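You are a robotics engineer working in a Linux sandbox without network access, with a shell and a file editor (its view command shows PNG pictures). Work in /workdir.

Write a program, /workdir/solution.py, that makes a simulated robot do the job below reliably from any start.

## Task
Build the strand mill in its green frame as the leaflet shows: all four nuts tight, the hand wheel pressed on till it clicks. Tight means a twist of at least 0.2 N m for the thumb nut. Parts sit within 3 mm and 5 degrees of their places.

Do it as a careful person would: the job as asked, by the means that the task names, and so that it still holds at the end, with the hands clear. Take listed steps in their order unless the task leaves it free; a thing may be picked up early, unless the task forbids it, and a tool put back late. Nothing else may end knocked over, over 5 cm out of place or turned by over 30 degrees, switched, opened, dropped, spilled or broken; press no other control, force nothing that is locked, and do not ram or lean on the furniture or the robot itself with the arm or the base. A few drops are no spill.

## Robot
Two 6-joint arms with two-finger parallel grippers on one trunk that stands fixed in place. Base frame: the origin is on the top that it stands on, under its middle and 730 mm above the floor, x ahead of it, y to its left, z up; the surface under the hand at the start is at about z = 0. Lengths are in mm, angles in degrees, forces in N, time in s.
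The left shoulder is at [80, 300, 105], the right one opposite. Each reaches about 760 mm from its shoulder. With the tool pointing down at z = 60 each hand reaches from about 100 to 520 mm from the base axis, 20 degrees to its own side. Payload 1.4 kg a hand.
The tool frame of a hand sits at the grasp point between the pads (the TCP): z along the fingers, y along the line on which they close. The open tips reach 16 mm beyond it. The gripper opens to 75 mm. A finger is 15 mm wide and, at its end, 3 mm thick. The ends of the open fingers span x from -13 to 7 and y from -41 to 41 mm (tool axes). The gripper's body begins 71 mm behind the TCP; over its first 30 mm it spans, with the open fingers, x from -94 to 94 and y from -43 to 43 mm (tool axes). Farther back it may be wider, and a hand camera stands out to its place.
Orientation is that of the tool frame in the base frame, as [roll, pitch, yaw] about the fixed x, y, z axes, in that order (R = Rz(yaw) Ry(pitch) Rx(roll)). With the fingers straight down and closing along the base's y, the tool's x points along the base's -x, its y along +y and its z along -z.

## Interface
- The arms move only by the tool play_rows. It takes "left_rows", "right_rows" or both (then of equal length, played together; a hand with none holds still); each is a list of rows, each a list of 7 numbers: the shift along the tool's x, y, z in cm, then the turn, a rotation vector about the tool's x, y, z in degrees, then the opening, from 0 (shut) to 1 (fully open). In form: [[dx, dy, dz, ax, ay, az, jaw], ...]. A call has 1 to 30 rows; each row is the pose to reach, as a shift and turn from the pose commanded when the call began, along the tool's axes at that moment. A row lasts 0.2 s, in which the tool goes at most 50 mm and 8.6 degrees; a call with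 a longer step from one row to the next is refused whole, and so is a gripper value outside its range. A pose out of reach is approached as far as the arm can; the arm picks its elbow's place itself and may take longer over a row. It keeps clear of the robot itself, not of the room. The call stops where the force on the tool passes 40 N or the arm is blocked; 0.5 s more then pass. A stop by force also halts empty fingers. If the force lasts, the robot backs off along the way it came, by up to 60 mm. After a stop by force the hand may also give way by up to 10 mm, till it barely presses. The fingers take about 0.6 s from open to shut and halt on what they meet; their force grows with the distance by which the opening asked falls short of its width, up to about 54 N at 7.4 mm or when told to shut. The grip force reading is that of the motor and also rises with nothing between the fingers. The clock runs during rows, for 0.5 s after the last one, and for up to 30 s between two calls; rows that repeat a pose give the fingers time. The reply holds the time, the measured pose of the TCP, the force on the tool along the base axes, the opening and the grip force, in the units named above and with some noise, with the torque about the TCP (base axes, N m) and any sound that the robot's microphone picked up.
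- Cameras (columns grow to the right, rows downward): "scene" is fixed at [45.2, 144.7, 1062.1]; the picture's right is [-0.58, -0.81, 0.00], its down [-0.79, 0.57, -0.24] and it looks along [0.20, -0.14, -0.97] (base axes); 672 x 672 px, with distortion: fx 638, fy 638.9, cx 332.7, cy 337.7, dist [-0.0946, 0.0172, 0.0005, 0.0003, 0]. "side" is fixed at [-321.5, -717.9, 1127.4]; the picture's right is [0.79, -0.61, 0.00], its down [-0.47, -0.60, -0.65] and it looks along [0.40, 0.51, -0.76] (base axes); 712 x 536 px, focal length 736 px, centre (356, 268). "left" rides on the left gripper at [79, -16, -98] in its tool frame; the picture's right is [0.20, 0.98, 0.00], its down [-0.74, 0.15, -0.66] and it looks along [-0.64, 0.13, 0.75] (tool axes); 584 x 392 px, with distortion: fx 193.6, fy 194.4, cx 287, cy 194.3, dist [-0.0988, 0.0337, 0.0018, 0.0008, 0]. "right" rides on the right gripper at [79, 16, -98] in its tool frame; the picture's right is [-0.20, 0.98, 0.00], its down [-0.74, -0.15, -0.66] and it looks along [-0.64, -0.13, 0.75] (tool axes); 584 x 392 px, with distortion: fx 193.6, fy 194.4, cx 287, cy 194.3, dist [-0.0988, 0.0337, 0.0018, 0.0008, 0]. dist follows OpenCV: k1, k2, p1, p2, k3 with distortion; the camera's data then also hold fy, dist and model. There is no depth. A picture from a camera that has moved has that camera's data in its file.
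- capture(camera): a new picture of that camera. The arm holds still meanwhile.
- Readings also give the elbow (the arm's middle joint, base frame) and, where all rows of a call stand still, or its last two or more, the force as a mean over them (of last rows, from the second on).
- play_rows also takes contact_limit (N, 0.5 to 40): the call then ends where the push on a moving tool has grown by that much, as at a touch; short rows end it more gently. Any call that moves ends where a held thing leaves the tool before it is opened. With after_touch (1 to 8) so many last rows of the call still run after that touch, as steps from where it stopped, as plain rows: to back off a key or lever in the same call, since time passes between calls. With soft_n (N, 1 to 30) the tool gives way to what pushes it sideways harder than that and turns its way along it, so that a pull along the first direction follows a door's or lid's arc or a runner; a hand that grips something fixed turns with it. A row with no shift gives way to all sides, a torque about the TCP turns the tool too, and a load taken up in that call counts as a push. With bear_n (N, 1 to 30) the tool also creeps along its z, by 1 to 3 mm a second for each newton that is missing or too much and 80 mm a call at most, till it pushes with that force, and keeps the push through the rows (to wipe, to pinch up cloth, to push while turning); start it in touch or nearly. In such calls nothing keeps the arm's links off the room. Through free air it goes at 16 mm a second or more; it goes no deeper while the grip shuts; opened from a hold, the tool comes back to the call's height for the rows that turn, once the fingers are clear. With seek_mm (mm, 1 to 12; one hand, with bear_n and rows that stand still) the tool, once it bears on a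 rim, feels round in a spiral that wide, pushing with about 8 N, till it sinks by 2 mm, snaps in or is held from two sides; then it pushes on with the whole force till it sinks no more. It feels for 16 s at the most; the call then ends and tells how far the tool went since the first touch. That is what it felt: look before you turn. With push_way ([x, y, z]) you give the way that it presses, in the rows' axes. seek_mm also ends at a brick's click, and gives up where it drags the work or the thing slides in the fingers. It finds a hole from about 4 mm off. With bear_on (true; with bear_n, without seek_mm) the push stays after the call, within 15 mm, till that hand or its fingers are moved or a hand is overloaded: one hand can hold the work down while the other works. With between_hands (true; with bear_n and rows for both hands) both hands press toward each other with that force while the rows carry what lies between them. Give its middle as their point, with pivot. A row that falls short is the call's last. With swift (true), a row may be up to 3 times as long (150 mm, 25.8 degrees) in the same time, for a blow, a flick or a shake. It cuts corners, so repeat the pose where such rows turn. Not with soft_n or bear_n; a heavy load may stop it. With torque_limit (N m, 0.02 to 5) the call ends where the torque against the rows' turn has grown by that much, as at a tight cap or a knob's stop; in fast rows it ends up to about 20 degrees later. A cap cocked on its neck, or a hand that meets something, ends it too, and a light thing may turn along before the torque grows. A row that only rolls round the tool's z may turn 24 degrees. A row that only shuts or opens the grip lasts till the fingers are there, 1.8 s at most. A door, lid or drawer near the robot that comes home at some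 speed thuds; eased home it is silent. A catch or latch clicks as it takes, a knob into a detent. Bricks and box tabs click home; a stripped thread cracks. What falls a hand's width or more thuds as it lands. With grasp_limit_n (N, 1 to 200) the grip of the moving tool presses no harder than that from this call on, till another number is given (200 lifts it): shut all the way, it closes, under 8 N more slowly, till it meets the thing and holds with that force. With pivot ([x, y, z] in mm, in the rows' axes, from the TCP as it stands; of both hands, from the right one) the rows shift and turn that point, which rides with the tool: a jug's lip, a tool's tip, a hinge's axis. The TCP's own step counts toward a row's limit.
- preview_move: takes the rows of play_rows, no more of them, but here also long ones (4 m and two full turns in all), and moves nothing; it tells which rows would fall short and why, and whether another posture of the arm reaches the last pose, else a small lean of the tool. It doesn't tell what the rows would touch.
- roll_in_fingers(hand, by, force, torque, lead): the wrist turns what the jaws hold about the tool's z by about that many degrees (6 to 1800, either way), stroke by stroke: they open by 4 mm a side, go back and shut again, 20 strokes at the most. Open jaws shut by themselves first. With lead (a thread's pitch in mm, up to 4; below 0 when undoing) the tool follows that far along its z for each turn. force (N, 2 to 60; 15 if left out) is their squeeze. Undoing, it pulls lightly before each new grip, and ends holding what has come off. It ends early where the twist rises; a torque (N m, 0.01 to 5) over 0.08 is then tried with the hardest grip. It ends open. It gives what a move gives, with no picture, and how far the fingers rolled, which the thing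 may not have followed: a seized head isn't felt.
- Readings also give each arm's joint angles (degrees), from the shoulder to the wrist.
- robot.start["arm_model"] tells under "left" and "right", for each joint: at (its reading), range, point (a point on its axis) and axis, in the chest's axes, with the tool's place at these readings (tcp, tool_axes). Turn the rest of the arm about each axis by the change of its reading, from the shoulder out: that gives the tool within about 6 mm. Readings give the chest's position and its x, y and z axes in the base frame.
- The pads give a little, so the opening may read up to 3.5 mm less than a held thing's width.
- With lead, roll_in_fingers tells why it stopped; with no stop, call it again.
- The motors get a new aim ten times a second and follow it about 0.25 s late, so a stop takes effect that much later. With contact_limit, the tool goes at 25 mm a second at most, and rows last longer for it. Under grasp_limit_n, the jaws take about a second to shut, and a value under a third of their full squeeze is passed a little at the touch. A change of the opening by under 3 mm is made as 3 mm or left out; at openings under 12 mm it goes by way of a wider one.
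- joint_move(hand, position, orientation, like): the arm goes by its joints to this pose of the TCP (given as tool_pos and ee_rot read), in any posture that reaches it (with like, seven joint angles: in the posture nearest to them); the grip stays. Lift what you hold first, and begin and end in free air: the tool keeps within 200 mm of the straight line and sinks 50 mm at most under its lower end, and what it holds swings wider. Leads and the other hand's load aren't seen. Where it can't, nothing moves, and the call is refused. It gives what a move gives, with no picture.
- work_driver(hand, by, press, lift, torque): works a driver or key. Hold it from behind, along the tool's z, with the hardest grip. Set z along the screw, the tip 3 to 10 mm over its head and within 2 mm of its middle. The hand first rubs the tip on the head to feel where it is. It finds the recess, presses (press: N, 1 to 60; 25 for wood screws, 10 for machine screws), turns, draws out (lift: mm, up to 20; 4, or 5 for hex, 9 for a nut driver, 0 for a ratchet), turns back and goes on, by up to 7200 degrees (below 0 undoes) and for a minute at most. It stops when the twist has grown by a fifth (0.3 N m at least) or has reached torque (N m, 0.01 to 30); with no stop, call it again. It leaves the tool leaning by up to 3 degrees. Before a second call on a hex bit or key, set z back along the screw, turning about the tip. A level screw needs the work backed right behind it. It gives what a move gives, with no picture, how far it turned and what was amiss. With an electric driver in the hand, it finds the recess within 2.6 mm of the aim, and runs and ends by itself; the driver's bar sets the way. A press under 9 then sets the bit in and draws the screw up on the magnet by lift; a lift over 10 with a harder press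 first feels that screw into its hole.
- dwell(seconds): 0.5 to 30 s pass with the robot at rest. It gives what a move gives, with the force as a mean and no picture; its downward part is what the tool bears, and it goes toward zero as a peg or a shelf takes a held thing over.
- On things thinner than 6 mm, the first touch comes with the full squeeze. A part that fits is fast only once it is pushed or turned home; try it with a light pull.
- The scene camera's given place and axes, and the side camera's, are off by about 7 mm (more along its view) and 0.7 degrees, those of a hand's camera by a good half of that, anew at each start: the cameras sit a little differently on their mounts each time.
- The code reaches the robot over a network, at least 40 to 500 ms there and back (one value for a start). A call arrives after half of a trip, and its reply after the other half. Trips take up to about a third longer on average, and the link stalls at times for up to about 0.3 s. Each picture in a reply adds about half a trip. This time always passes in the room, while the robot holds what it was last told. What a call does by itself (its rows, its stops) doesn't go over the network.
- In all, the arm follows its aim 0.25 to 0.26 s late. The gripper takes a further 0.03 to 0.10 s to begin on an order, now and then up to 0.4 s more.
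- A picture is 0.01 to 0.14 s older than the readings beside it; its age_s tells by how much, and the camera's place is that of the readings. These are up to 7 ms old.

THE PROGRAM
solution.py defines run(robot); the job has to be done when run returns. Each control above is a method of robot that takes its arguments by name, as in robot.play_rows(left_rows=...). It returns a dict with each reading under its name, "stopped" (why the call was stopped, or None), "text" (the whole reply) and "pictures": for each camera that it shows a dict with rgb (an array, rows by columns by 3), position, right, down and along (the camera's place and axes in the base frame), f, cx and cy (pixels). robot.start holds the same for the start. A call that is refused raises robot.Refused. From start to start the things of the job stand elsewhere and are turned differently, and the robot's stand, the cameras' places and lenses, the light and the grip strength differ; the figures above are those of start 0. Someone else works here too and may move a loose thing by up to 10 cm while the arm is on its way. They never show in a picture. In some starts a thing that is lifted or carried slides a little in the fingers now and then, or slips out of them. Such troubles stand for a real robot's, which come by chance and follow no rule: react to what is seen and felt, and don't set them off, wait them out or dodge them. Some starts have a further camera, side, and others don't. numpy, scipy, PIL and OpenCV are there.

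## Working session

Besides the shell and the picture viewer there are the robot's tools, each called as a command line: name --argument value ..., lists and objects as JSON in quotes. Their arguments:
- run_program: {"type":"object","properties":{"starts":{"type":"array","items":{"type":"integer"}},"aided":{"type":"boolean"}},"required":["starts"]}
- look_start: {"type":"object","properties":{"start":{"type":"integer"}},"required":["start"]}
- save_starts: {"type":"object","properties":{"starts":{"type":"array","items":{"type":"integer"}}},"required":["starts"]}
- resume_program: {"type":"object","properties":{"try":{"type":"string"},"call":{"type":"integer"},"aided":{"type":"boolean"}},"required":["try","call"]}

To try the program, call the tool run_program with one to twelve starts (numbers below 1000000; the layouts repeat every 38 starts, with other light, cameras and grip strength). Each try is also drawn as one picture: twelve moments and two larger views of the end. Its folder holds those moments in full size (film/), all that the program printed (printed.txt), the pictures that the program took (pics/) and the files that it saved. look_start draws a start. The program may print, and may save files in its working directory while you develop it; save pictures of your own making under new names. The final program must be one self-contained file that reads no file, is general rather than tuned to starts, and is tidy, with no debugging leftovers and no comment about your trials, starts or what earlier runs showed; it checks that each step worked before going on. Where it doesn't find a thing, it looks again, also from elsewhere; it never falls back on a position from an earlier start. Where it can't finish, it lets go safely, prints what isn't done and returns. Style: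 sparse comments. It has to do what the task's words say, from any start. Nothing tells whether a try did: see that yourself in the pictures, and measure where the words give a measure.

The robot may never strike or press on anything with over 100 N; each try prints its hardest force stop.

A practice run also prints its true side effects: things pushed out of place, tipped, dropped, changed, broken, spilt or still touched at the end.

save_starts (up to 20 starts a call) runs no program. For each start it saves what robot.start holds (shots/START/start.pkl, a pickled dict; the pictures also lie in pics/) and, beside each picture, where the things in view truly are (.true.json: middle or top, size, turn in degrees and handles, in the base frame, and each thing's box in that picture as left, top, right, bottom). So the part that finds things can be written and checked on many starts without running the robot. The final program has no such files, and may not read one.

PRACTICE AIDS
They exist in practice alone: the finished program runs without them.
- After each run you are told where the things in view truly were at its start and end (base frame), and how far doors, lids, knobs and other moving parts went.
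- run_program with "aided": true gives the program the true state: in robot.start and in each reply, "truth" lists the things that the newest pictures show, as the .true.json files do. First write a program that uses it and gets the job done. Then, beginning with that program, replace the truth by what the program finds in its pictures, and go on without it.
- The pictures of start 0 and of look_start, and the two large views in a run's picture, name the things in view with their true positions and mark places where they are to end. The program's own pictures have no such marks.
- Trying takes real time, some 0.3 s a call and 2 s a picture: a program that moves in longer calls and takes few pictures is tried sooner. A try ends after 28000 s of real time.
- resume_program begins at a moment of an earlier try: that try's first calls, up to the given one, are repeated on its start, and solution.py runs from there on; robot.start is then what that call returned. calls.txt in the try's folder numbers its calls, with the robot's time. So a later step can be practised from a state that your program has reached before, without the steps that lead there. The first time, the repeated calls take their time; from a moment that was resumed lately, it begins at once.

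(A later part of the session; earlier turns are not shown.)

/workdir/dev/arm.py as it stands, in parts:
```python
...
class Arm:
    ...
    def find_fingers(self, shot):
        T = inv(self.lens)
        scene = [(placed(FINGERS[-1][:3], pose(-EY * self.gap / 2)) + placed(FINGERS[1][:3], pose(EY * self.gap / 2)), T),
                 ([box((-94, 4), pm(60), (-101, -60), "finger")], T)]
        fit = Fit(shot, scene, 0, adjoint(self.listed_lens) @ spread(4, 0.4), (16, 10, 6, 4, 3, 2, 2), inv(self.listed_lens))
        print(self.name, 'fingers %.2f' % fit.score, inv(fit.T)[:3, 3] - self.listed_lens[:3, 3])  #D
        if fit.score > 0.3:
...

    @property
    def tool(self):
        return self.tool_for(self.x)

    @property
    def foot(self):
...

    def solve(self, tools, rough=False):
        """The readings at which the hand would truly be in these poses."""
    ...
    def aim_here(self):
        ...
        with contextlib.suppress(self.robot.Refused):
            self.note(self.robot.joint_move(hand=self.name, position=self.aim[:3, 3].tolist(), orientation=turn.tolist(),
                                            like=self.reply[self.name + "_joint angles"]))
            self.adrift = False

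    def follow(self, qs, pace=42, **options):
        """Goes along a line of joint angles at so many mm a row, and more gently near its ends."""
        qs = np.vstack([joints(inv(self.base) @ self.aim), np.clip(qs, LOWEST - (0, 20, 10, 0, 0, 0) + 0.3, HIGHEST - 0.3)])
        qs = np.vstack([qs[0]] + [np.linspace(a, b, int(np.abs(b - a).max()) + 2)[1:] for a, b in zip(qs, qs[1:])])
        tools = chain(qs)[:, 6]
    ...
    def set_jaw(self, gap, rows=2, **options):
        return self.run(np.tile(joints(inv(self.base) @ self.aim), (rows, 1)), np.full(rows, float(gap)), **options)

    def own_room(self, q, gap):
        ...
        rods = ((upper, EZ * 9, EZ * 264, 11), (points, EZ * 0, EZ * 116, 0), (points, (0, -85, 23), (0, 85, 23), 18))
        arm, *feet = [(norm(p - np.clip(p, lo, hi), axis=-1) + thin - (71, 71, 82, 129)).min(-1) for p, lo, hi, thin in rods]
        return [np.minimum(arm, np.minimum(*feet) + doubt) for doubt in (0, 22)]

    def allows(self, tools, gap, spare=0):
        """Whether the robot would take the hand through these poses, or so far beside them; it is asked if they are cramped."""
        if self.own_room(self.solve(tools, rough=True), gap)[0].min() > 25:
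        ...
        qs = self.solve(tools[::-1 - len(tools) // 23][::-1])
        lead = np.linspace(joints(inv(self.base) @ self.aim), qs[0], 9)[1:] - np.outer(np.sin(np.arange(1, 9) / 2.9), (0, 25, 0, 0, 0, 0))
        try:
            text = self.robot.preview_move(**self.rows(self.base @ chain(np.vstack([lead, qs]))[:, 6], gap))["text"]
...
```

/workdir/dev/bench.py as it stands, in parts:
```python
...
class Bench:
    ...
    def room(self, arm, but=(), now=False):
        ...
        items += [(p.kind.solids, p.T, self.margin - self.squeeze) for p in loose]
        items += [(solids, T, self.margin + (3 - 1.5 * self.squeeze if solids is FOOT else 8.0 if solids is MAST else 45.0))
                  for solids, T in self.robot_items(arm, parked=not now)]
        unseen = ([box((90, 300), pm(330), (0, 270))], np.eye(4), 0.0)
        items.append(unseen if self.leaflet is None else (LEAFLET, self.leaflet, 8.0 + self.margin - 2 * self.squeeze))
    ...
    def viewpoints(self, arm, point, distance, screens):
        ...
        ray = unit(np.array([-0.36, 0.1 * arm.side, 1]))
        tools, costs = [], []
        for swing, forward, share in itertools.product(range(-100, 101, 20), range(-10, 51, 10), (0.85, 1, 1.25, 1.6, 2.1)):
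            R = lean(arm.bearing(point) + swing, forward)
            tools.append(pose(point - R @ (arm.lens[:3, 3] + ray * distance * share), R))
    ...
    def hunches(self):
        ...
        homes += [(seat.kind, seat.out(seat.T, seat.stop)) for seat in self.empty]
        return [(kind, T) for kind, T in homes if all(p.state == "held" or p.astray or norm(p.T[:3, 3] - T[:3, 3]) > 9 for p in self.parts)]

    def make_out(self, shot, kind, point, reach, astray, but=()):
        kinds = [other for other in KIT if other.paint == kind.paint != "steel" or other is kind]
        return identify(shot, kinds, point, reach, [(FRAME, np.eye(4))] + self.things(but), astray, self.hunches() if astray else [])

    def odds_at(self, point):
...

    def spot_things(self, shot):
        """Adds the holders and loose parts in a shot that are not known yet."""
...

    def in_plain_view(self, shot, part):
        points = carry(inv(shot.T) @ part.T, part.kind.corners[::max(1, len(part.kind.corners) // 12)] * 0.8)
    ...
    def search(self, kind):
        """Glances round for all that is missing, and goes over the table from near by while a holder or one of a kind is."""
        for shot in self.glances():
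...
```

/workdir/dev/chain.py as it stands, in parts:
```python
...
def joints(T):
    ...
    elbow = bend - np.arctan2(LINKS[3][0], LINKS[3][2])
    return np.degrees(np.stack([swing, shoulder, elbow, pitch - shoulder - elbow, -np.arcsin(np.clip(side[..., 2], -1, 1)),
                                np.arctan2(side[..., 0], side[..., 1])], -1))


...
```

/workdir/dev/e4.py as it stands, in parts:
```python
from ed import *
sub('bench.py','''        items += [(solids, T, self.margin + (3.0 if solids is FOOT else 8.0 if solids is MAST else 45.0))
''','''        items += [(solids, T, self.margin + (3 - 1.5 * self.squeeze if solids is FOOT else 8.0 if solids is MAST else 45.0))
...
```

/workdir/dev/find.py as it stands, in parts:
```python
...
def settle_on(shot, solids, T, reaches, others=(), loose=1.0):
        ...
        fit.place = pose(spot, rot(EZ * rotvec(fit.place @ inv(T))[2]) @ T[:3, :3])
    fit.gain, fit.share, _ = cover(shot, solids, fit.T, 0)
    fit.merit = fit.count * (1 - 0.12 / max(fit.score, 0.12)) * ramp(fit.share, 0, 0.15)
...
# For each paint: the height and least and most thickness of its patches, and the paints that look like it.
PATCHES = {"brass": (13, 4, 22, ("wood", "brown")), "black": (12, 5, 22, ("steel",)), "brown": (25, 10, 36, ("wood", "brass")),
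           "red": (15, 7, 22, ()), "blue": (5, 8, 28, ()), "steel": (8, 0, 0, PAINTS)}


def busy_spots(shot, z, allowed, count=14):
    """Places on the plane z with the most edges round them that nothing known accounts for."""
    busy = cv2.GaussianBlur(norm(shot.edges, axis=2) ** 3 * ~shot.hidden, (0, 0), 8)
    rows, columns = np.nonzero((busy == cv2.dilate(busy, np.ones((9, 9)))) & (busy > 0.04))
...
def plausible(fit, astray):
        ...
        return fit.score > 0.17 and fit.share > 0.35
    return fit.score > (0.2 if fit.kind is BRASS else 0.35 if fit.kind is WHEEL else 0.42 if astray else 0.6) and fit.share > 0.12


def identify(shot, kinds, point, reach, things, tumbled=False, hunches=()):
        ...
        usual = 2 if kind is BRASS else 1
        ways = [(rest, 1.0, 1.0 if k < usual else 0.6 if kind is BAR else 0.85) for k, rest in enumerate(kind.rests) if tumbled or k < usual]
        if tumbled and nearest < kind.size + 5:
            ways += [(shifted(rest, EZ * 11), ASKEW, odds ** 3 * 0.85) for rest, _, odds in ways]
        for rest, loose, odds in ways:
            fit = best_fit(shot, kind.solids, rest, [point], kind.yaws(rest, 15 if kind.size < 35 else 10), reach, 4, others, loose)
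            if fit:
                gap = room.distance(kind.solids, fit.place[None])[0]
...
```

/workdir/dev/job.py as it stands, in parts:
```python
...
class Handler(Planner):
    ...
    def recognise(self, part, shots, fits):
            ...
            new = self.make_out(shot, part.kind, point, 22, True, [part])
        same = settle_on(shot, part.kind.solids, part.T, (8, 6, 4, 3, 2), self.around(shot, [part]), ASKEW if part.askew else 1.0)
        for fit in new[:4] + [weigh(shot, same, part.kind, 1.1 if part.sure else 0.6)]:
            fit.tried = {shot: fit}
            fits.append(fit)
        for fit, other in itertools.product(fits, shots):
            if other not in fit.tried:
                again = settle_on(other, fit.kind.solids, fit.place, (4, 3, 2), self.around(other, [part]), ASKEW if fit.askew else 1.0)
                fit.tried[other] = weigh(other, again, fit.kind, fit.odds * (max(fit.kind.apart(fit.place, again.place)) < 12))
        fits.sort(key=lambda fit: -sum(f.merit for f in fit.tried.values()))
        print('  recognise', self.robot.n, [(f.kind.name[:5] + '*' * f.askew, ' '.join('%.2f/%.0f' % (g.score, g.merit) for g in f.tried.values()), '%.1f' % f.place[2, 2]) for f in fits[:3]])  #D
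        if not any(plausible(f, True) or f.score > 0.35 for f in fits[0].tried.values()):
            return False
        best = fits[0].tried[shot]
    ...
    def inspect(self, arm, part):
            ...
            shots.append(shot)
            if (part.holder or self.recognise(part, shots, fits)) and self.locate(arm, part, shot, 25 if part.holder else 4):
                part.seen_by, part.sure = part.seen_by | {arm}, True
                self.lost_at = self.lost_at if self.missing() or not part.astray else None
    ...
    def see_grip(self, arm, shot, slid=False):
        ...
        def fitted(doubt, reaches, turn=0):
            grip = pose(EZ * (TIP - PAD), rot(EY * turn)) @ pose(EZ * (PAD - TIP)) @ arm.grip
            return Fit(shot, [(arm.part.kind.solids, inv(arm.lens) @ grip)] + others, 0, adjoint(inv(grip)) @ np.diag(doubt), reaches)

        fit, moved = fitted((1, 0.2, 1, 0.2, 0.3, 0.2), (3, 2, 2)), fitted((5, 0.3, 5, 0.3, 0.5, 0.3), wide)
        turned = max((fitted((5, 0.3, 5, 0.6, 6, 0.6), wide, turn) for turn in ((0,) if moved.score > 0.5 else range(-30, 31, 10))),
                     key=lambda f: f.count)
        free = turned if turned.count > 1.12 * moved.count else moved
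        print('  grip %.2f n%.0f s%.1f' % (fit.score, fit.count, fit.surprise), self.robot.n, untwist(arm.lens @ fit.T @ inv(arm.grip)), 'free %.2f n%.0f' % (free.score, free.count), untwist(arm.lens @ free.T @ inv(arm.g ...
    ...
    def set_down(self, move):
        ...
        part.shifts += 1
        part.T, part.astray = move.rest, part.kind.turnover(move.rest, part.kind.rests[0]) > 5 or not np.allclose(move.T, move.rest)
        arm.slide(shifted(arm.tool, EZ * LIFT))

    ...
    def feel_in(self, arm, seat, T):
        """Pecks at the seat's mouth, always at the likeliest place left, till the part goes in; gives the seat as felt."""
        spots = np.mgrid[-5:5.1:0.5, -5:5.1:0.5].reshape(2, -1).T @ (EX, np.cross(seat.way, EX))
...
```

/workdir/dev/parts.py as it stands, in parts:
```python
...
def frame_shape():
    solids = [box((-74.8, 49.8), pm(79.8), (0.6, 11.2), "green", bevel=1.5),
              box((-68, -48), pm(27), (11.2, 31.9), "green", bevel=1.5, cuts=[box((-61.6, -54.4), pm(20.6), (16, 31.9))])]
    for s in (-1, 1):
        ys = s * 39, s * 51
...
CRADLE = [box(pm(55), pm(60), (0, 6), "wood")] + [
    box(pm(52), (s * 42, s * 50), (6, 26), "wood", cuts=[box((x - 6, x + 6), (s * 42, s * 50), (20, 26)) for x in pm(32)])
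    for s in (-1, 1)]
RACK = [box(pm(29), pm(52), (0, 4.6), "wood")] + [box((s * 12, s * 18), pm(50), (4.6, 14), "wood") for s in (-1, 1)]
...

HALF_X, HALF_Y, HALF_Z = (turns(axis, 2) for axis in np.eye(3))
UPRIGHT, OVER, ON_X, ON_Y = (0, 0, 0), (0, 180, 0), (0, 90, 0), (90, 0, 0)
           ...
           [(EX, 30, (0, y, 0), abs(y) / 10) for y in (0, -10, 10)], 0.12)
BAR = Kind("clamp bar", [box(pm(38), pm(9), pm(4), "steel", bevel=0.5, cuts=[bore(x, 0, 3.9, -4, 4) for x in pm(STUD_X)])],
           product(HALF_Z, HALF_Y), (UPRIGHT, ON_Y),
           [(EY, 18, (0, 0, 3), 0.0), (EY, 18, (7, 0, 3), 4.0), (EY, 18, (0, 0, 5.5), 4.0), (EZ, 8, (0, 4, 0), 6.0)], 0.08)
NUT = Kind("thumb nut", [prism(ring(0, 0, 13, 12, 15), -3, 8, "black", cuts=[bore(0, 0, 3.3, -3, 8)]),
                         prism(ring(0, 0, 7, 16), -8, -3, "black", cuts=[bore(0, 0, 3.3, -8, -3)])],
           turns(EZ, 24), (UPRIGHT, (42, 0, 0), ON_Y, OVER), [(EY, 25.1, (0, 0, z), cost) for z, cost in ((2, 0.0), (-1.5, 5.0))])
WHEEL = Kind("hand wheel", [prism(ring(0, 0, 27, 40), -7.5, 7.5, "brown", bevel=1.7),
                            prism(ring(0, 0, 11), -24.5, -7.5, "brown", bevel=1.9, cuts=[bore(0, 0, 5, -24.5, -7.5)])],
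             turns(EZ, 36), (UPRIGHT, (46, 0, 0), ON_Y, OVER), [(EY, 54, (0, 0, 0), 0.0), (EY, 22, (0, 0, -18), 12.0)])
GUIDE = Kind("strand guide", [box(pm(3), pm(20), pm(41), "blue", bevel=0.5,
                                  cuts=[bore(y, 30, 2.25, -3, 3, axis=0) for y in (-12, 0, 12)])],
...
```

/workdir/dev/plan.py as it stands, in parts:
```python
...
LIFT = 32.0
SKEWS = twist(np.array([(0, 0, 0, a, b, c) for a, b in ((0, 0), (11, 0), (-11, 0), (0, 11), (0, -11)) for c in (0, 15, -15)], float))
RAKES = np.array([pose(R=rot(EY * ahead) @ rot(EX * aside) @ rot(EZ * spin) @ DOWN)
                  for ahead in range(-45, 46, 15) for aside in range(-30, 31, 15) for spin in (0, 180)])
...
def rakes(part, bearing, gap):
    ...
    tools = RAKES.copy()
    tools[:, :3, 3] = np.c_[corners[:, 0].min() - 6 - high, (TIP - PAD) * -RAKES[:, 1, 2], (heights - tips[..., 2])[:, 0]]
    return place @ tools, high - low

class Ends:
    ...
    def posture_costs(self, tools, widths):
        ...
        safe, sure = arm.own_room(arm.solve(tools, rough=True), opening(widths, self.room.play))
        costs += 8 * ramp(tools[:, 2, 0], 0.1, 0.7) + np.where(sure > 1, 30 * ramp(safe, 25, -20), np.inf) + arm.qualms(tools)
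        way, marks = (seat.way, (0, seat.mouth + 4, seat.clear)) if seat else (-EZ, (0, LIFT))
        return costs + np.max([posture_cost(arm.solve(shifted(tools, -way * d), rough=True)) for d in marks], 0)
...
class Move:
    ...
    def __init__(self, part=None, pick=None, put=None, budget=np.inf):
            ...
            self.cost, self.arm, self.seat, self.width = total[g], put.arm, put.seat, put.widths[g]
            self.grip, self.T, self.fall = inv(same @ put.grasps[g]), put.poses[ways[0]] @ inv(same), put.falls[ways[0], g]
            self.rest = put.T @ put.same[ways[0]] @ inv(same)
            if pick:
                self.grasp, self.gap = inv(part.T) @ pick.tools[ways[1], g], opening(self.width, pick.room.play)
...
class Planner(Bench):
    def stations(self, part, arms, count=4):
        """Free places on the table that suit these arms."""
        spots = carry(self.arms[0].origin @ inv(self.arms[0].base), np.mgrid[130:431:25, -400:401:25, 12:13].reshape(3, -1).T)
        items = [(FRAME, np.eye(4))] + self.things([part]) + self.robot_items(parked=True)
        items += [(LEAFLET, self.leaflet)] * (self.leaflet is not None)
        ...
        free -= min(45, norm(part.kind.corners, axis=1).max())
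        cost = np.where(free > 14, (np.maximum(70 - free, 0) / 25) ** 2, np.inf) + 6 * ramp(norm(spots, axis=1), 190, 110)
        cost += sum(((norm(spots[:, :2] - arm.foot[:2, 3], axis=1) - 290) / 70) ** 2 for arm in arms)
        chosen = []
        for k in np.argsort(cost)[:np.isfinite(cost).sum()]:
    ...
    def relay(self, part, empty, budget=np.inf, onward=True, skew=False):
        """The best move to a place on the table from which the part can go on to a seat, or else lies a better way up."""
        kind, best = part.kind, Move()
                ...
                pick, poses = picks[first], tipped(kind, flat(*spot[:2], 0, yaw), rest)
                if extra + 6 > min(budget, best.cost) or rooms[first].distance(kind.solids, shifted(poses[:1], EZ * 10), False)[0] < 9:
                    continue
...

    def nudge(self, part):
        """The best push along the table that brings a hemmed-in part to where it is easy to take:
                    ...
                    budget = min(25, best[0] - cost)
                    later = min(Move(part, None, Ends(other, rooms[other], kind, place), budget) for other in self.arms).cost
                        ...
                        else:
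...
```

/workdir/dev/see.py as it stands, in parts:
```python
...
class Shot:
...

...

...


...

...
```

```bash
cd /workdir/dev && cat > e5.py <<'EOF'
from ed import *
sub('see.py','''        return dict(zip(PAINTS, likeness(cv2.GaussianBlur(self.rgb, (0, 0), 0.6)).astype(np.float32).transpose(2, 0, 1)))
''','''        like = likeness(cv2.GaussianBlur(self.rgb, (0, 0), 0.6))
        return dict(zip(PAINTS, like.astype(np.float32).transpose(2, 0, 1)))
''')
sub('see.py','''        offset = steps[4:-4][k] + np.clip(0.25 * (left - right) / np.minimum(left - 2 * mid + right, -1e-6), -0.25, 0.25)
''','''        curve = np.minimum(left - 2 * mid + right, -1e-6)
        offset = steps[4:-4][k] + np.clip(0.25 * (left - right) / curve, -0.25, 0.25)
''')
sub('see.py','''    drawn = [(s, outline_of(shot, s, T)) for s in sorted(solids, key=lambda s: carry(T, s.middle)[2] - s.middle[2], reverse=True)]
''','''    back_first = sorted(solids, key=lambda s: carry(T, s.middle)[2] - s.middle[2], reverse=True)
    drawn = [(s, outline_of(shot, s, T)) for s in back_first]
''')
sub('see.py','''        edges = edge_field(1 + 0.2 * (labels > 0))
        grey = cv2.matchTemplate(shot.masks["steel"][window], np.float32(labels > 0), cv2.TM_CCORR) / ((labels > 0).sum() + 1)
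''','''        inside = labels > 0
        edges = edge_field(1 + 0.2 * inside)
        grey = cv2.matchTemplate(shot.masks["steel"][window], np.float32(inside), cv2.TM_CCORR) / (inside.sum() + 1)
''')
sub('parts.py','''"green", bevel=1.5, cuts=[box((-61.6''','''"green", bevel=1.5,
                  cuts=[box((-61.6''')
sub('parts.py','''(6, 26), "wood", cuts=[box((x - 6''','''(6, 26), "wood",
        cuts=[box((x - 6''')
between('parts.py','BAR = Kind(','WHEEL = Kind(','''BAR = Kind("clamp bar", [box(pm(38), pm(9), pm(4), "steel", bevel=0.5,
                             cuts=[bore(x, 0, 3.9, -4, 4) for x in pm(STUD_X)])],
           product(HALF_Z, HALF_Y), (UPRIGHT, ON_Y),
           [(EY, 18, (0, 0, 3), 0.0), (EY, 18, (7, 0, 3), 4.0), (EY, 18, (0, 0, 5.5), 4.0), (EZ, 8, (0, 4, 0), 6.0)],
           0.08)
NUT = Kind("thumb nut", [prism(ring(0, 0, 13, 12, 15), -3, 8, "black", cuts=[bore(0, 0, 3.3, -3, 8)]),
                         prism(ring(0, 0, 7, 16), -8, -3, "black", cuts=[bore(0, 0, 3.3, -8, -3)])],
           turns(EZ, 24), (UPRIGHT, (42, 0, 0), ON_Y, OVER),
           [(EY, 25.1, (0, 0, 2), 0.0), (EY, 25.1, (0, 0, -1.5), 5.0)])
''')
sub('chain.py','''    return np.degrees(np.stack([swing, shoulder, elbow, pitch - shoulder - elbow, -np.arcsin(np.clip(side[..., 2], -1, 1)),
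                                np.arctan2(side[..., 0], side[..., 1])], -1))
''','''    tilt, roll = -np.arcsin(np.clip(side[..., 2], -1, 1)), np.arctan2(side[..., 0], side[..., 1])
    return np.degrees(np.stack([swing, shoulder, elbow, pitch - shoulder - elbow, tilt, roll], -1))
''')
between('find.py','PATCHES = {','\n\ndef busy_spots','''PATCHES = {"brass": (13, 4, 22, ("wood", "brown")), "black": (12, 5, 22, ("steel",)),
           "brown": (25, 10, 36, ("wood", "brass")), "red": (15, 7, 22, ()), "blue": (5, 8, 28, ()),
           "steel": (8, 0, 0, PAINTS)}
''')
sub('find.py','''    return fit.score > (0.2 if fit.kind is BRASS else 0.35 if fit.kind is WHEEL else 0.42 if astray else 0.6) and fit.share > 0.12
''','''    return fit.score > {BRASS: 0.2, WHEEL: 0.35}.get(fit.kind, 0.42 if astray else 0.6) and fit.share > 0.12
''')
sub('find.py','''        ways = [(rest, 1.0, 1.0 if k < usual else 0.6 if kind is BAR else 0.85) for k, rest in enumerate(kind.rests) if tumbled or k < usual]
''','''        ways = [(rest, 1.0, 1.0 if k < usual else 0.6 if kind is BAR else 0.85)
                for k, rest in enumerate(kind.rests) if tumbled or k < usual]
''')
sub('find.py','''            fit = best_fit(shot, kind.solids, rest, [point], kind.yaws(rest, 15 if kind.size < 35 else 10), reach, 4, others, loose)
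''','''            yaws = kind.yaws(rest, 15 if kind.size < 35 else 10)
            fit = best_fit(shot, kind.solids, rest, [point], yaws, reach, 4, others, loose)
''')
between('arm.py','        T = inv(self.lens)\n        scene = [(placed',"        print(self.name, 'fingers",'''        T, doubt = inv(self.listed_lens), adjoint(self.listed_lens) @ spread(4, 0.4)
        fingers = [s for side in (-1, 1) for s in placed(FINGERS[side][:3], pose(EY * side * self.gap / 2))]
        scene = [(fingers, T), ([box((-94, 4), pm(60), (-101, -60), "finger")], T)]
        fit = Fit(shot, scene, 0, doubt, (16, 10, 6, 4, 3, 2, 2))
''')
sub('arm.py','''            self.note(self.robot.joint_move(hand=self.name, position=self.aim[:3, 3].tolist(), orientation=turn.tolist(),
                                            like=self.reply[self.name + "_joint angles"]))
''','''            self.note(self.robot.joint_move(hand=self.name, position=self.aim[:3, 3].tolist(),
                                            orientation=turn.tolist(), like=self.reply[self.name + "_joint angles"]))
''')
sub('arm.py','''        qs = np.vstack([joints(inv(self.base) @ self.aim), np.clip(qs, LOWEST - (0, 20, 10, 0, 0, 0) + 0.3, HIGHEST - 0.3)])
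''','''        qs = np.vstack([self.aimed, np.clip(qs, LOWEST - (0, 20, 10, 0, 0, 0) + 0.3, HIGHEST - 0.3)])
''')
sub('arm.py','np.tile(joints(inv(self.base) @ self.aim), (rows, 1))','np.tile(self.aimed, (rows, 1))')
sub('arm.py','''    def solve(self, tools''','''    @property
    def aimed(self):
        return joints(inv(self.base) @ self.aim)

    def solve(self, tools''')
sub('arm.py','''        arm, *feet = [(norm(p - np.clip(p, lo, hi), axis=-1) + thin - (71, 71, 82, 129)).min(-1) for p, lo, hi, thin in rods]
''','''        radii = np.array([71, 71, 82, 129])
        arm, *feet = [(norm(p - np.clip(p, lo, hi), axis=-1) + thin - radii).min(-1) for p, lo, hi, thin in rods]
''')
sub('arm.py','"""Whether the robot would take the hand through these poses, or so far beside them; it is asked if they are cramped."""','"""Whether the robot would take the hand through these poses, with so many mm to spare on all sides."""')
sub('arm.py','''        lead = np.linspace(joints(inv(self.base) @ self.aim), qs[0], 9)[1:] - np.outer(np.sin(np.arange(1, 9) / 2.9), (0, 25, 0, 0, 0, 0))
''','''        arch = np.outer(np.sin(np.arange(1, 9) / 2.9), (0, -25, 0, 0, 0, 0))
        lead = np.linspace(self.aimed, qs[0], 9)[1:] + arch
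''')
sub('bench.py','''        items += [(solids, T, self.margin + (3 - 1.5 * self.squeeze if solids is FOOT else 8.0 if solids is MAST else 45.0))
                  for solids, T in self.robot_items(arm, parked=not now)]
''','''        for solids, T in self.robot_items(arm, parked=not now):
            pad = 3 - 1.5 * self.squeeze if solids is FOOT else 8.0 if solids is MAST else 45.0
            items.append((solids, T, self.margin + pad))
''')
sub('bench.py','''        tools, costs = [], []
        for swing, forward, share in itertools.product(range(-100, 101, 20), range(-10, 51, 10), (0.85, 1, 1.25, 1.6, 2.1)):
''','''        tools, costs, shares = [], [], (0.85, 1, 1.25, 1.6, 2.1)
        for swing, forward, share in itertools.product(range(-100, 101, 20), range(-10, 51, 10), shares):
''')
sub('bench.py','''        return [(kind, T) for kind, T in homes if all(p.state == "held" or p.astray or norm(p.T[:3, 3] - T[:3, 3]) > 9 for p in self.parts)]
''','''        taken = [p.T[:3, 3] for p in self.parts if p.state != "held" and not p.astray]
        return [(kind, T) for kind, T in homes if all(norm(at - T[:3, 3]) > 9 for at in taken)]
''')
sub('bench.py','''        return identify(shot, kinds, point, reach, [(FRAME, np.eye(4))] + self.things(but), astray, self.hunches() if astray else [])
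''','''        things = [(FRAME, np.eye(4))] + self.things(but)
        return identify(shot, kinds, point, reach, things, astray, self.hunches() if astray else [])
''')
between('bench.py','    def spot_things(self, shot):','    def in_plain_view(','''    def shows_well(self, shot, p):
        far = norm(shot.T[:3, 3] - p)
        return self.in_reach(p) and shot.T[2, 3] - p[2] > 0.42 * far and far < 2.4 * shot.focal[0]

    def vacant(self, p):
        """Whether no known part lies at a place, and none has been looked for there in vain."""
        taken = [q.T[:3, 3] for q in self.parts if q.state == "loose" and not q.holder]
        return all(norm((p - q)[:2]) > 24 for q in taken) and all(norm((p - q)[:2]) > 15 for q in self.mirages)

    def as_before(self, p):
        """Whether the scene camera has seen no change at a place since a part was lost."""
        uv = self.overhead.project(p)
        if self.lost_at is None or self.still is None or not self.overhead.shows(uv):
            return False
        return self.still[int(uv[1]), int(uv[0])]

    @contextlib.contextmanager
    def covered(self, shot, paints):
        """Hides, for a while, the leaflet and the known things of these paints."""
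        scene = [([s for s in solids if s.paint in paints], T) for solids, T in self.around(shot)]
        scene += [] if self.leaflet is None else [(LEAFLET, inv(shot.T) @ self.leaflet)]
        hidden = shot.hidden
        shot.hidden = hidden | silhouette(shot, scene, 2)
        try:
            yield
        finally:
            shot.hidden = hidden

    def spot_holder(self, shot, holder):
        with self.covered(shot, PAINTS):
            fit = find_holder(shot, holder, lambda p: self.shows_well(shot, p))
        if fit and fit.score > 0.3 and fit.share > 0.3:
            self.holders[holder] = fit.place
            self.parts += [Part(kind, fit.place @ T, holder) for kind, T in holder.parts]
            print('holder', holder.paint, fit.place[:2, 3], heading(fit.place), '%.2f %.2f' % (fit.score, fit.share))  #D

    def spot_parts(self, shot, kind, astray):
        homes = [T[:3, 3] for other, T in self.hunches() if astray and other is kind]
        homes = [home for home in homes if shot.shows(shot.project(home), 15)]

        def allowed(p, homes=()):
            likely = not astray or not self.as_before(p) or any(norm(p - home) < 10 for home in homes)
            return likely and self.shows_well(shot, p) and self.vacant(p)

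        z, least, most, alike = PATCHES[kind.paint]
        steel = kind.paint == "steel"
        with self.covered(shot, (kind.paint, *alike) if astray else PAINTS):
            points = busy_spots(shot, z, allowed) if steel else blobs(shot, kind.paint, z, least, most, allowed)
        with contextlib.nullcontext() if astray else self.covered(shot, PAINTS):
            fits = [fit for p in points + homes for fit in self.make_out(shot, kind, p, 25, astray)[:1]]
        for fit in sorted(fits, key=lambda f: -f.merit * self.odds_at(f.place[:3, 3])):
            print('  spot', fit.kind.name, fit.place[:3, 3], 'm%.0f s%.2f h%.2f' % (fit.merit, fit.score, fit.share), self.robot.n)  #D
            if allowed(fit.place[:3, 3], homes) and plausible(fit, astray) and (not steel or fit.kind in self.missing()):
                self.parts.append(Part(fit.kind, fit.place, None, astray, fit.askew))
                (say if astray else print)('part', fit.kind.name, fit.place[:3, 3], round(heading(fit.place)), '%.1f %.2f %.2f' % (fit.place[2, 2], fit.score, fit.share), self.robot.n)  #D

    def spot_things(self, shot):
        """Adds the holders and loose parts in a shot that are not known yet."""
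        for holder in HOLDERS:
            if holder not in self.holders:
                self.spot_holder(shot, holder)
        for kind in KIT:
            astray = kind in self.fallen and kind in self.missing()
            if astray or kind is BRASS or kind in self.missing() and kind in (SPACER, NUT, WHEEL):
                self.spot_parts(shot, kind, astray)

''')
sub('bench.py','''            if allowed(fit.place[:3, 3], homes) and plausible(fit, astray) and (not steel or fit.kind in self.missing()):
''','''            wanted = not steel or fit.kind in self.missing()
            if wanted and allowed(fit.place[:3, 3], homes) and plausible(fit, astray):
''')
sub('bench.py','"""Glances round for all that is missing, and goes over the table from near by while a holder or one of a kind is."""','"""Glances round for all that is missing, then combs the table while a holder or one of this kind is."""')
sub('plan.py','''SKEWS = twist(np.array([(0, 0, 0, a, b, c) for a, b in ((0, 0), (11, 0), (-11, 0), (0, 11), (0, -11)) for c in (0, 15, -15)], float))
''','''SKEWS = np.array([pose(R=rot((a, b, c)))
                  for a, b in ((0, 0), (11, 0), (-11, 0), (0, 11), (0, -11)) for c in (0, 15, -15)])
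''')
sub('plan.py','''    tools[:, :3, 3] = np.c_[corners[:, 0].min() - 6 - high, (TIP - PAD) * -RAKES[:, 1, 2], (heights - tips[..., 2])[:, 0]]
''','''    behind, aside = corners[:, 0].min() - 6 - high, (TIP - PAD) * -RAKES[:, 1, 2]
    tools[:, :3, 3] = np.c_[behind, aside, (heights - tips[..., 2])[:, 0]]
''')
sub('plan.py','''        costs += 8 * ramp(tools[:, 2, 0], 0.1, 0.7) + np.where(sure > 1, 30 * ramp(safe, 25, -20), np.inf) + arm.qualms(tools)
''','''        costs += np.where(sure > 1, 30 * ramp(safe, 25, -20), np.inf)
        costs += 8 * ramp(tools[:, 2, 0], 0.1, 0.7) + arm.qualms(tools)
''')
sub('plan.py','''            self.grip, self.T, self.fall = inv(same @ put.grasps[g]), put.poses[ways[0]] @ inv(same), put.falls[ways[0], g]
            self.rest = put.T @ put.same[ways[0]] @ inv(same)
''','''            self.grip, self.fall = inv(same @ put.grasps[g]), put.falls[ways[0], g]
            self.T, self.rest = put.poses[ways[0]] @ inv(same), put.T @ put.same[ways[0]] @ inv(same)
''')
sub('plan.py','''        spots = carry(self.arms[0].origin @ inv(self.arms[0].base), np.mgrid[130:431:25, -400:401:25, 12:13].reshape(3, -1).T)
''','''        spots = np.mgrid[130:431:25, -400:401:25, 12:13].reshape(3, -1).T
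        spots = carry(self.arms[0].origin @ inv(self.arms[0].base), spots)
''')
sub('plan.py','''        cost = np.where(free > 14, (np.maximum(70 - free, 0) / 25) ** 2, np.inf) + 6 * ramp(norm(spots, axis=1), 190, 110)
''','''        cost = np.where(free > 14, (np.maximum(70 - free, 0) / 25) ** 2, np.inf)
        cost += 6 * ramp(norm(spots, axis=1), 190, 110)
''')
sub('plan.py','"""The best move to a place on the table from which the part can go on to a seat, or else lies a better way up."""','"""The best move to a place on the table from which the part can go on to a seat, or lies a better way up."""')
between('plan.py','                if extra + 6 > min(budget','    def nudge(','''                if extra + 6 > budget or rooms[first].distance(kind.solids, shifted(poses[:1], EZ * 10), False)[0] < 9:
                    continue
                taking = pick.costs.min(0) if pick else 0.0
                down = Ends(first, rooms[first], kind, poses if kind.turnover(rest, part.T) > 25 else poses[0],
                            held=not pick, among=np.isfinite(taking), price=0.25)
                bound, up, later = (taking + down.costs.min(0) + down.extra).min(), None, 0.0
                if bound + extra < budget:
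                    if onward:
                        up = Ends(second, rooms[second], kind, poses[0])
                        later = min((up.costs.min(0) + put.costs.min(0) + up.extra).min() for put in puts[second])
                    options.append((bound + later + extra, later + extra, pick, down, up))
            for bound, later, pick, down, up in sorted(options, key=lambda option: option[0]):
                if not bound < budget - 2:
                    break
                move = Move(part, pick, down, budget - later)
                move.cost += extra
                if onward and move.cost < np.inf:
                    move.cost += min(Move(part, up, put, budget - move.cost) for put in puts[up.arm]).cost
                best = min(best, move)
                budget = min(budget, best.cost)
        return best

''')
sub('plan.py','''                    later = min(Move(part, None, Ends(other, rooms[other], kind, place), budget) for other in self.arms).cost
''','''                    later = min(Move(part, None, Ends(a, rooms[a], kind, place), budget) for a in self.arms).cost
''')
sub('plan.py','''                        if arm.allows(np.array([shifted(tools[k], d) for d in (EZ * LIFT, EZ * 15, EZ, way * 20)]), gap, 2):
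''','''                        path = np.array([shifted(tools[k], d) for d in (EZ * LIFT, EZ * 15, EZ, way * 20)])
                        if arm.allows(path, gap, 2):
''')
between('job.py','        same = settle_on(shot, part.kind.solids','        fits.sort(','''        same = settle_on(shot, part.kind.solids, part.T, (8, 6, 4, 3, 2), self.around(shot, [part]),
                         ASKEW if part.askew else 1.0)
        for fit in new[:4] + [weigh(shot, same, part.kind, 1.1 if part.sure else 0.6)]:
            fit.tried = {shot: fit}
            fits.append(fit)
        for fit, other in itertools.product(fits, shots):
            if other not in fit.tried:
                again = settle_on(other, fit.kind.solids, fit.place, (4, 3, 2), self.around(other, [part]),
                                  ASKEW if fit.askew else 1.0)
                stayed = max(fit.kind.apart(fit.place, again.place)) < 12
                fit.tried[other] = weigh(other, again, fit.kind, fit.odds * stayed)
''')
sub('job.py','''            if (part.holder or self.recognise(part, shots, fits)) and self.locate(arm, part, shot, 25 if part.holder else 4):
''','''            known = part.holder or self.recognise(part, shots, fits)
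            if known and self.locate(arm, part, shot, 25 if part.holder else 4):
''')
sub('job.py','''            return Fit(shot, [(arm.part.kind.solids, inv(arm.lens) @ grip)] + others, 0, adjoint(inv(grip)) @ np.diag(doubt), reaches)
''','''            scene = [(arm.part.kind.solids, inv(arm.lens) @ grip)] + others
            return Fit(shot, scene, 0, adjoint(inv(grip)) @ np.diag(doubt), reaches)
''')
sub('job.py','''        turned = max((fitted((5, 0.3, 5, 0.6, 6, 0.6), wide, turn) for turn in ((0,) if moved.score > 0.5 else range(-30, 31, 10))),
                     key=lambda f: f.count)
''','''        angles = (0,) if moved.score > 0.5 else range(-30, 31, 10)
        turned = max((fitted((5, 0.3, 5, 0.6, 6, 0.6), wide, turn) for turn in angles), key=lambda f: f.count)
''')
sub('job.py','''        part.T, part.astray = move.rest, part.kind.turnover(move.rest, part.kind.rests[0]) > 5 or not np.allclose(move.T, move.rest)
''','''        part.T = move.rest
        part.astray = part.kind.turnover(move.rest, part.kind.rests[0]) > 5 or not np.allclose(move.T, move.rest)
''')
sub('job.py','''"""Pecks at the seat's mouth, always at the likeliest place left, till the part goes in; gives the seat as felt."""''','''"""Pecks at the likeliest places of the seat's mouth till the part goes in; gives the seat as felt."""''')
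EOF
python3 e5.py && python3 build.py final && awk 'length>120{print FNR": "$0}' ../solution.py; cat > unused.py <<'EOF'
import ast,collections,re
src=open('/workdir/solution.py').read();t=ast.parse(src)
words=collections.Counter(re.findall(r'\w+',src))
for n in ast.walk(t):
    if isinstance(n,(ast.FunctionDef,ast.ClassDef)) and words[n.name]<2 and not n.name.startswith('__'):print('unused def',n.name)
    if isinstance(n,ast.FunctionDef):
        st={x.id for x in ast.walk(n) if isinstance(x,ast.Name) and isinstance(x.ctx,ast.Store)}|{a.arg for a in n.args.args}
        ld={x.id for x in ast.walk(n) if isinstance(x,ast.Name) and isinstance(x.ctx,ast.Load)}
        for v in st-ld-{'_','self'}:print('unused local',n.name,v)
for n in t.body:
    if isinstance(n,ast.Assign):
        for x in ast.walk(n.targets[0]):
            if isinstance(x,ast.Name) and words[x.id]<2:print('unused global',x.id)
    if isinstance(n,(ast.Import,ast.ImportFrom)):
        for a in n.names:
            if words[a.asname or a.name]<2:print('unused import',a.name)
st={x.attr for x in ast.walk(t) if isinstance(x,ast.Attribute) and isinstance(x.ctx,ast.Store)}
ld={x.attr for x in ast.walk(t) if isinstance(x,ast.Attribute) and isinstance(x.ctx,ast.Load)}
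print('unused attrs',st-ld)
import builtins
names={x.id for x in ast.walk(t) if isinstance(x,ast.Name) and isinstance(x.ctx,ast.Load)}
defs={x.id for x in ast.walk(t) if isinstance(x,ast.Name) and isinstance(x.ctx,ast.Store)}|{x.name for x in ast.walk(t) if isinstance(x,(ast.FunctionDef,ast.ClassDef,ast.ExceptHandler))}|{x.arg for x in ast.walk(t) if isinstance(x,ast.arg)}|{a.asname or a.name for x in ast.walk(t) if isinstance(x,(ast.Import,ast.ImportFrom)) for a in x.names}
print('undefined',names-defs-set(dir(builtins)))
EOF
python3 unused.py
```

```text
2342 lines
unused local __init__ item
unused global HALF_X
unused attrs {'rim', 'edge', 'source', 'gain', 'outline'}
undefined set()
```

```bash
cd /workdir/dev && cat > e6.py <<'EOF'
from ed import *
between('see.py','def cast(scene, rays):','class Outline:','''def cast(scene, rays):
    """Depth, normal and paint that unit rays meet in a scene of (solids, pose in the camera)."""
    depth, normal, paint = np.full(len(rays), np.inf), np.zeros((len(rays), 3)), np.full(len(rays), -1)
    for solids, T in scene:
        eye, local = inv(T)[:3, 3], rays @ T[:3, :3]
        for solid in solids:
            to = solid.middle - eye
            near = np.flatnonzero(to @ to - (local @ to) ** 2 < solid.radius ** 2)
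            if len(near):
                t, n = solid.hit(eye, local[near])
                closer = t < depth[near]
                k = near[closer]
                depth[k], normal[k], paint[k] = t[closer], n[closer] @ T[:3, :3].T, PAINTS.index(solid.paint)
    return depth, normal, paint


''')
sub('see.py','depth, normal, paint, item = (x.reshape','depth, normal, paint = (x.reshape')
sub('see.py','''        self.edge, self.share, self.source = e[real], share[seen][real], source[e][real].astype(int)
        self.rim = (np.abs(depth[0] - depth[1]) > 1)[real]
''','')
sub('see.py','bevel, sign, source = np.concatenate([[(r, g, i)] * len(s.edges) for i, (s, r, g) in enumerate(parts)]).T','bevel, sign = np.concatenate([[(r, g)] * len(s.edges) for s, r, g in parts]).T')
sub('see.py','''            self.outline = edge = Outline(shot, scene, index, max(2.5, reach / 2) if len(solids) > 8 else 1.5)
''','''            edge = Outline(shot, scene, index, max(2.5, reach / 2) if len(solids) > 8 else 1.5)
            self.outline = edge  #D
''')
sub('find.py','fit.gain, fit.share, _ = cover(shot, solids, fit.T, 0)','fit.share = cover(shot, solids, fit.T, 0)[1]')
sub('parts.py','HALF_X, HALF_Y, HALF_Z = (turns(axis, 2) for axis in np.eye(3))','HALF_Y, HALF_Z = turns(EY, 2), turns(EZ, 2)')
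EOF
python3 e6.py && python3 build.py final && python3 unused.py && grep -n "\.gain" geo.py see.py find.py arm.py bench.py plan.py job.py harness.py; python3 build.py x1.py; cat t2_.py; timeout 500 python3 t2_.py 41 98 0 12 2>&1 | tail -20
```

```text
2338 lines
unused attrs set()
undefined set()
2554 lines
exec(open('/workdir/dev/rp.py').read())
replay(*map(int,sys.argv[1:5]))
Traceback (most recent call last):
  File "/workdir/dev/t2_.py", line 2, in <module>
    replay(*map(int,sys.argv[1:5]))
    ~~~~~~^^^^^^^^^^^^^^^^^^^^^^^^^
  File "<string>", line 17, in replay
KeyError: 0
```

```bash
cd /workdir/dev && cat rp.py; grep "^# " ../runs/041_start98/out.txt | head -30 | tr '\n' ' '
```

```text
exec(open('/workdir/dev/lib.py').read())
class Stop(BaseException):pass
class Replay:
    Refused=type('Refused',(Exception,),{})
    def __init__(s,R,n,end): s.R,s.n,s.end=R,n,end
    def __getattr__(s,name):
        def call(**k):
            s.n+=1
            if s.n>s.end: raise Stop
            nm,kk,r=s.R.log[s.n];assert nm==name,(s.n,nm,name)
            r=dict(r);r['pictures']={c:s.R.pic(s.n,c) for c in r['pictures']}
            return r
        return call
def NOTE(*a):pass
def mark(*a):pass
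def replay(run,st,n,end):
    R=Run(run,st);job=thaw(R.check[n][1],Replay(R,n,end))
    try: job.build()
    except Stop: pass
    return job
# 24 surveyed t=63 # 29 done t=76 # 64 done t=118 # 68 done t=128 # 99 done t=166 # 101 done t=174 # 125 done t=207 # 127 done t=210 # 158 done t=248 # 160 done t=253 # 195 done t=294 # 197 done t=298 # 226 done t=331 # 228 done t=336 # 257 done t=372 # 261 done t=381 # 269 done t=395 # 273 done t=403 # 275 done t=406 # 302 done t=435 # 325 done t=462 # 329 done t=467 # 354 done t=496 # 356 done t=500 # 382 done t=528 # 384 done t=532 # 415 done t=566 # 417 done t=571 # 440 done t=600 # 520 done t=814 
```

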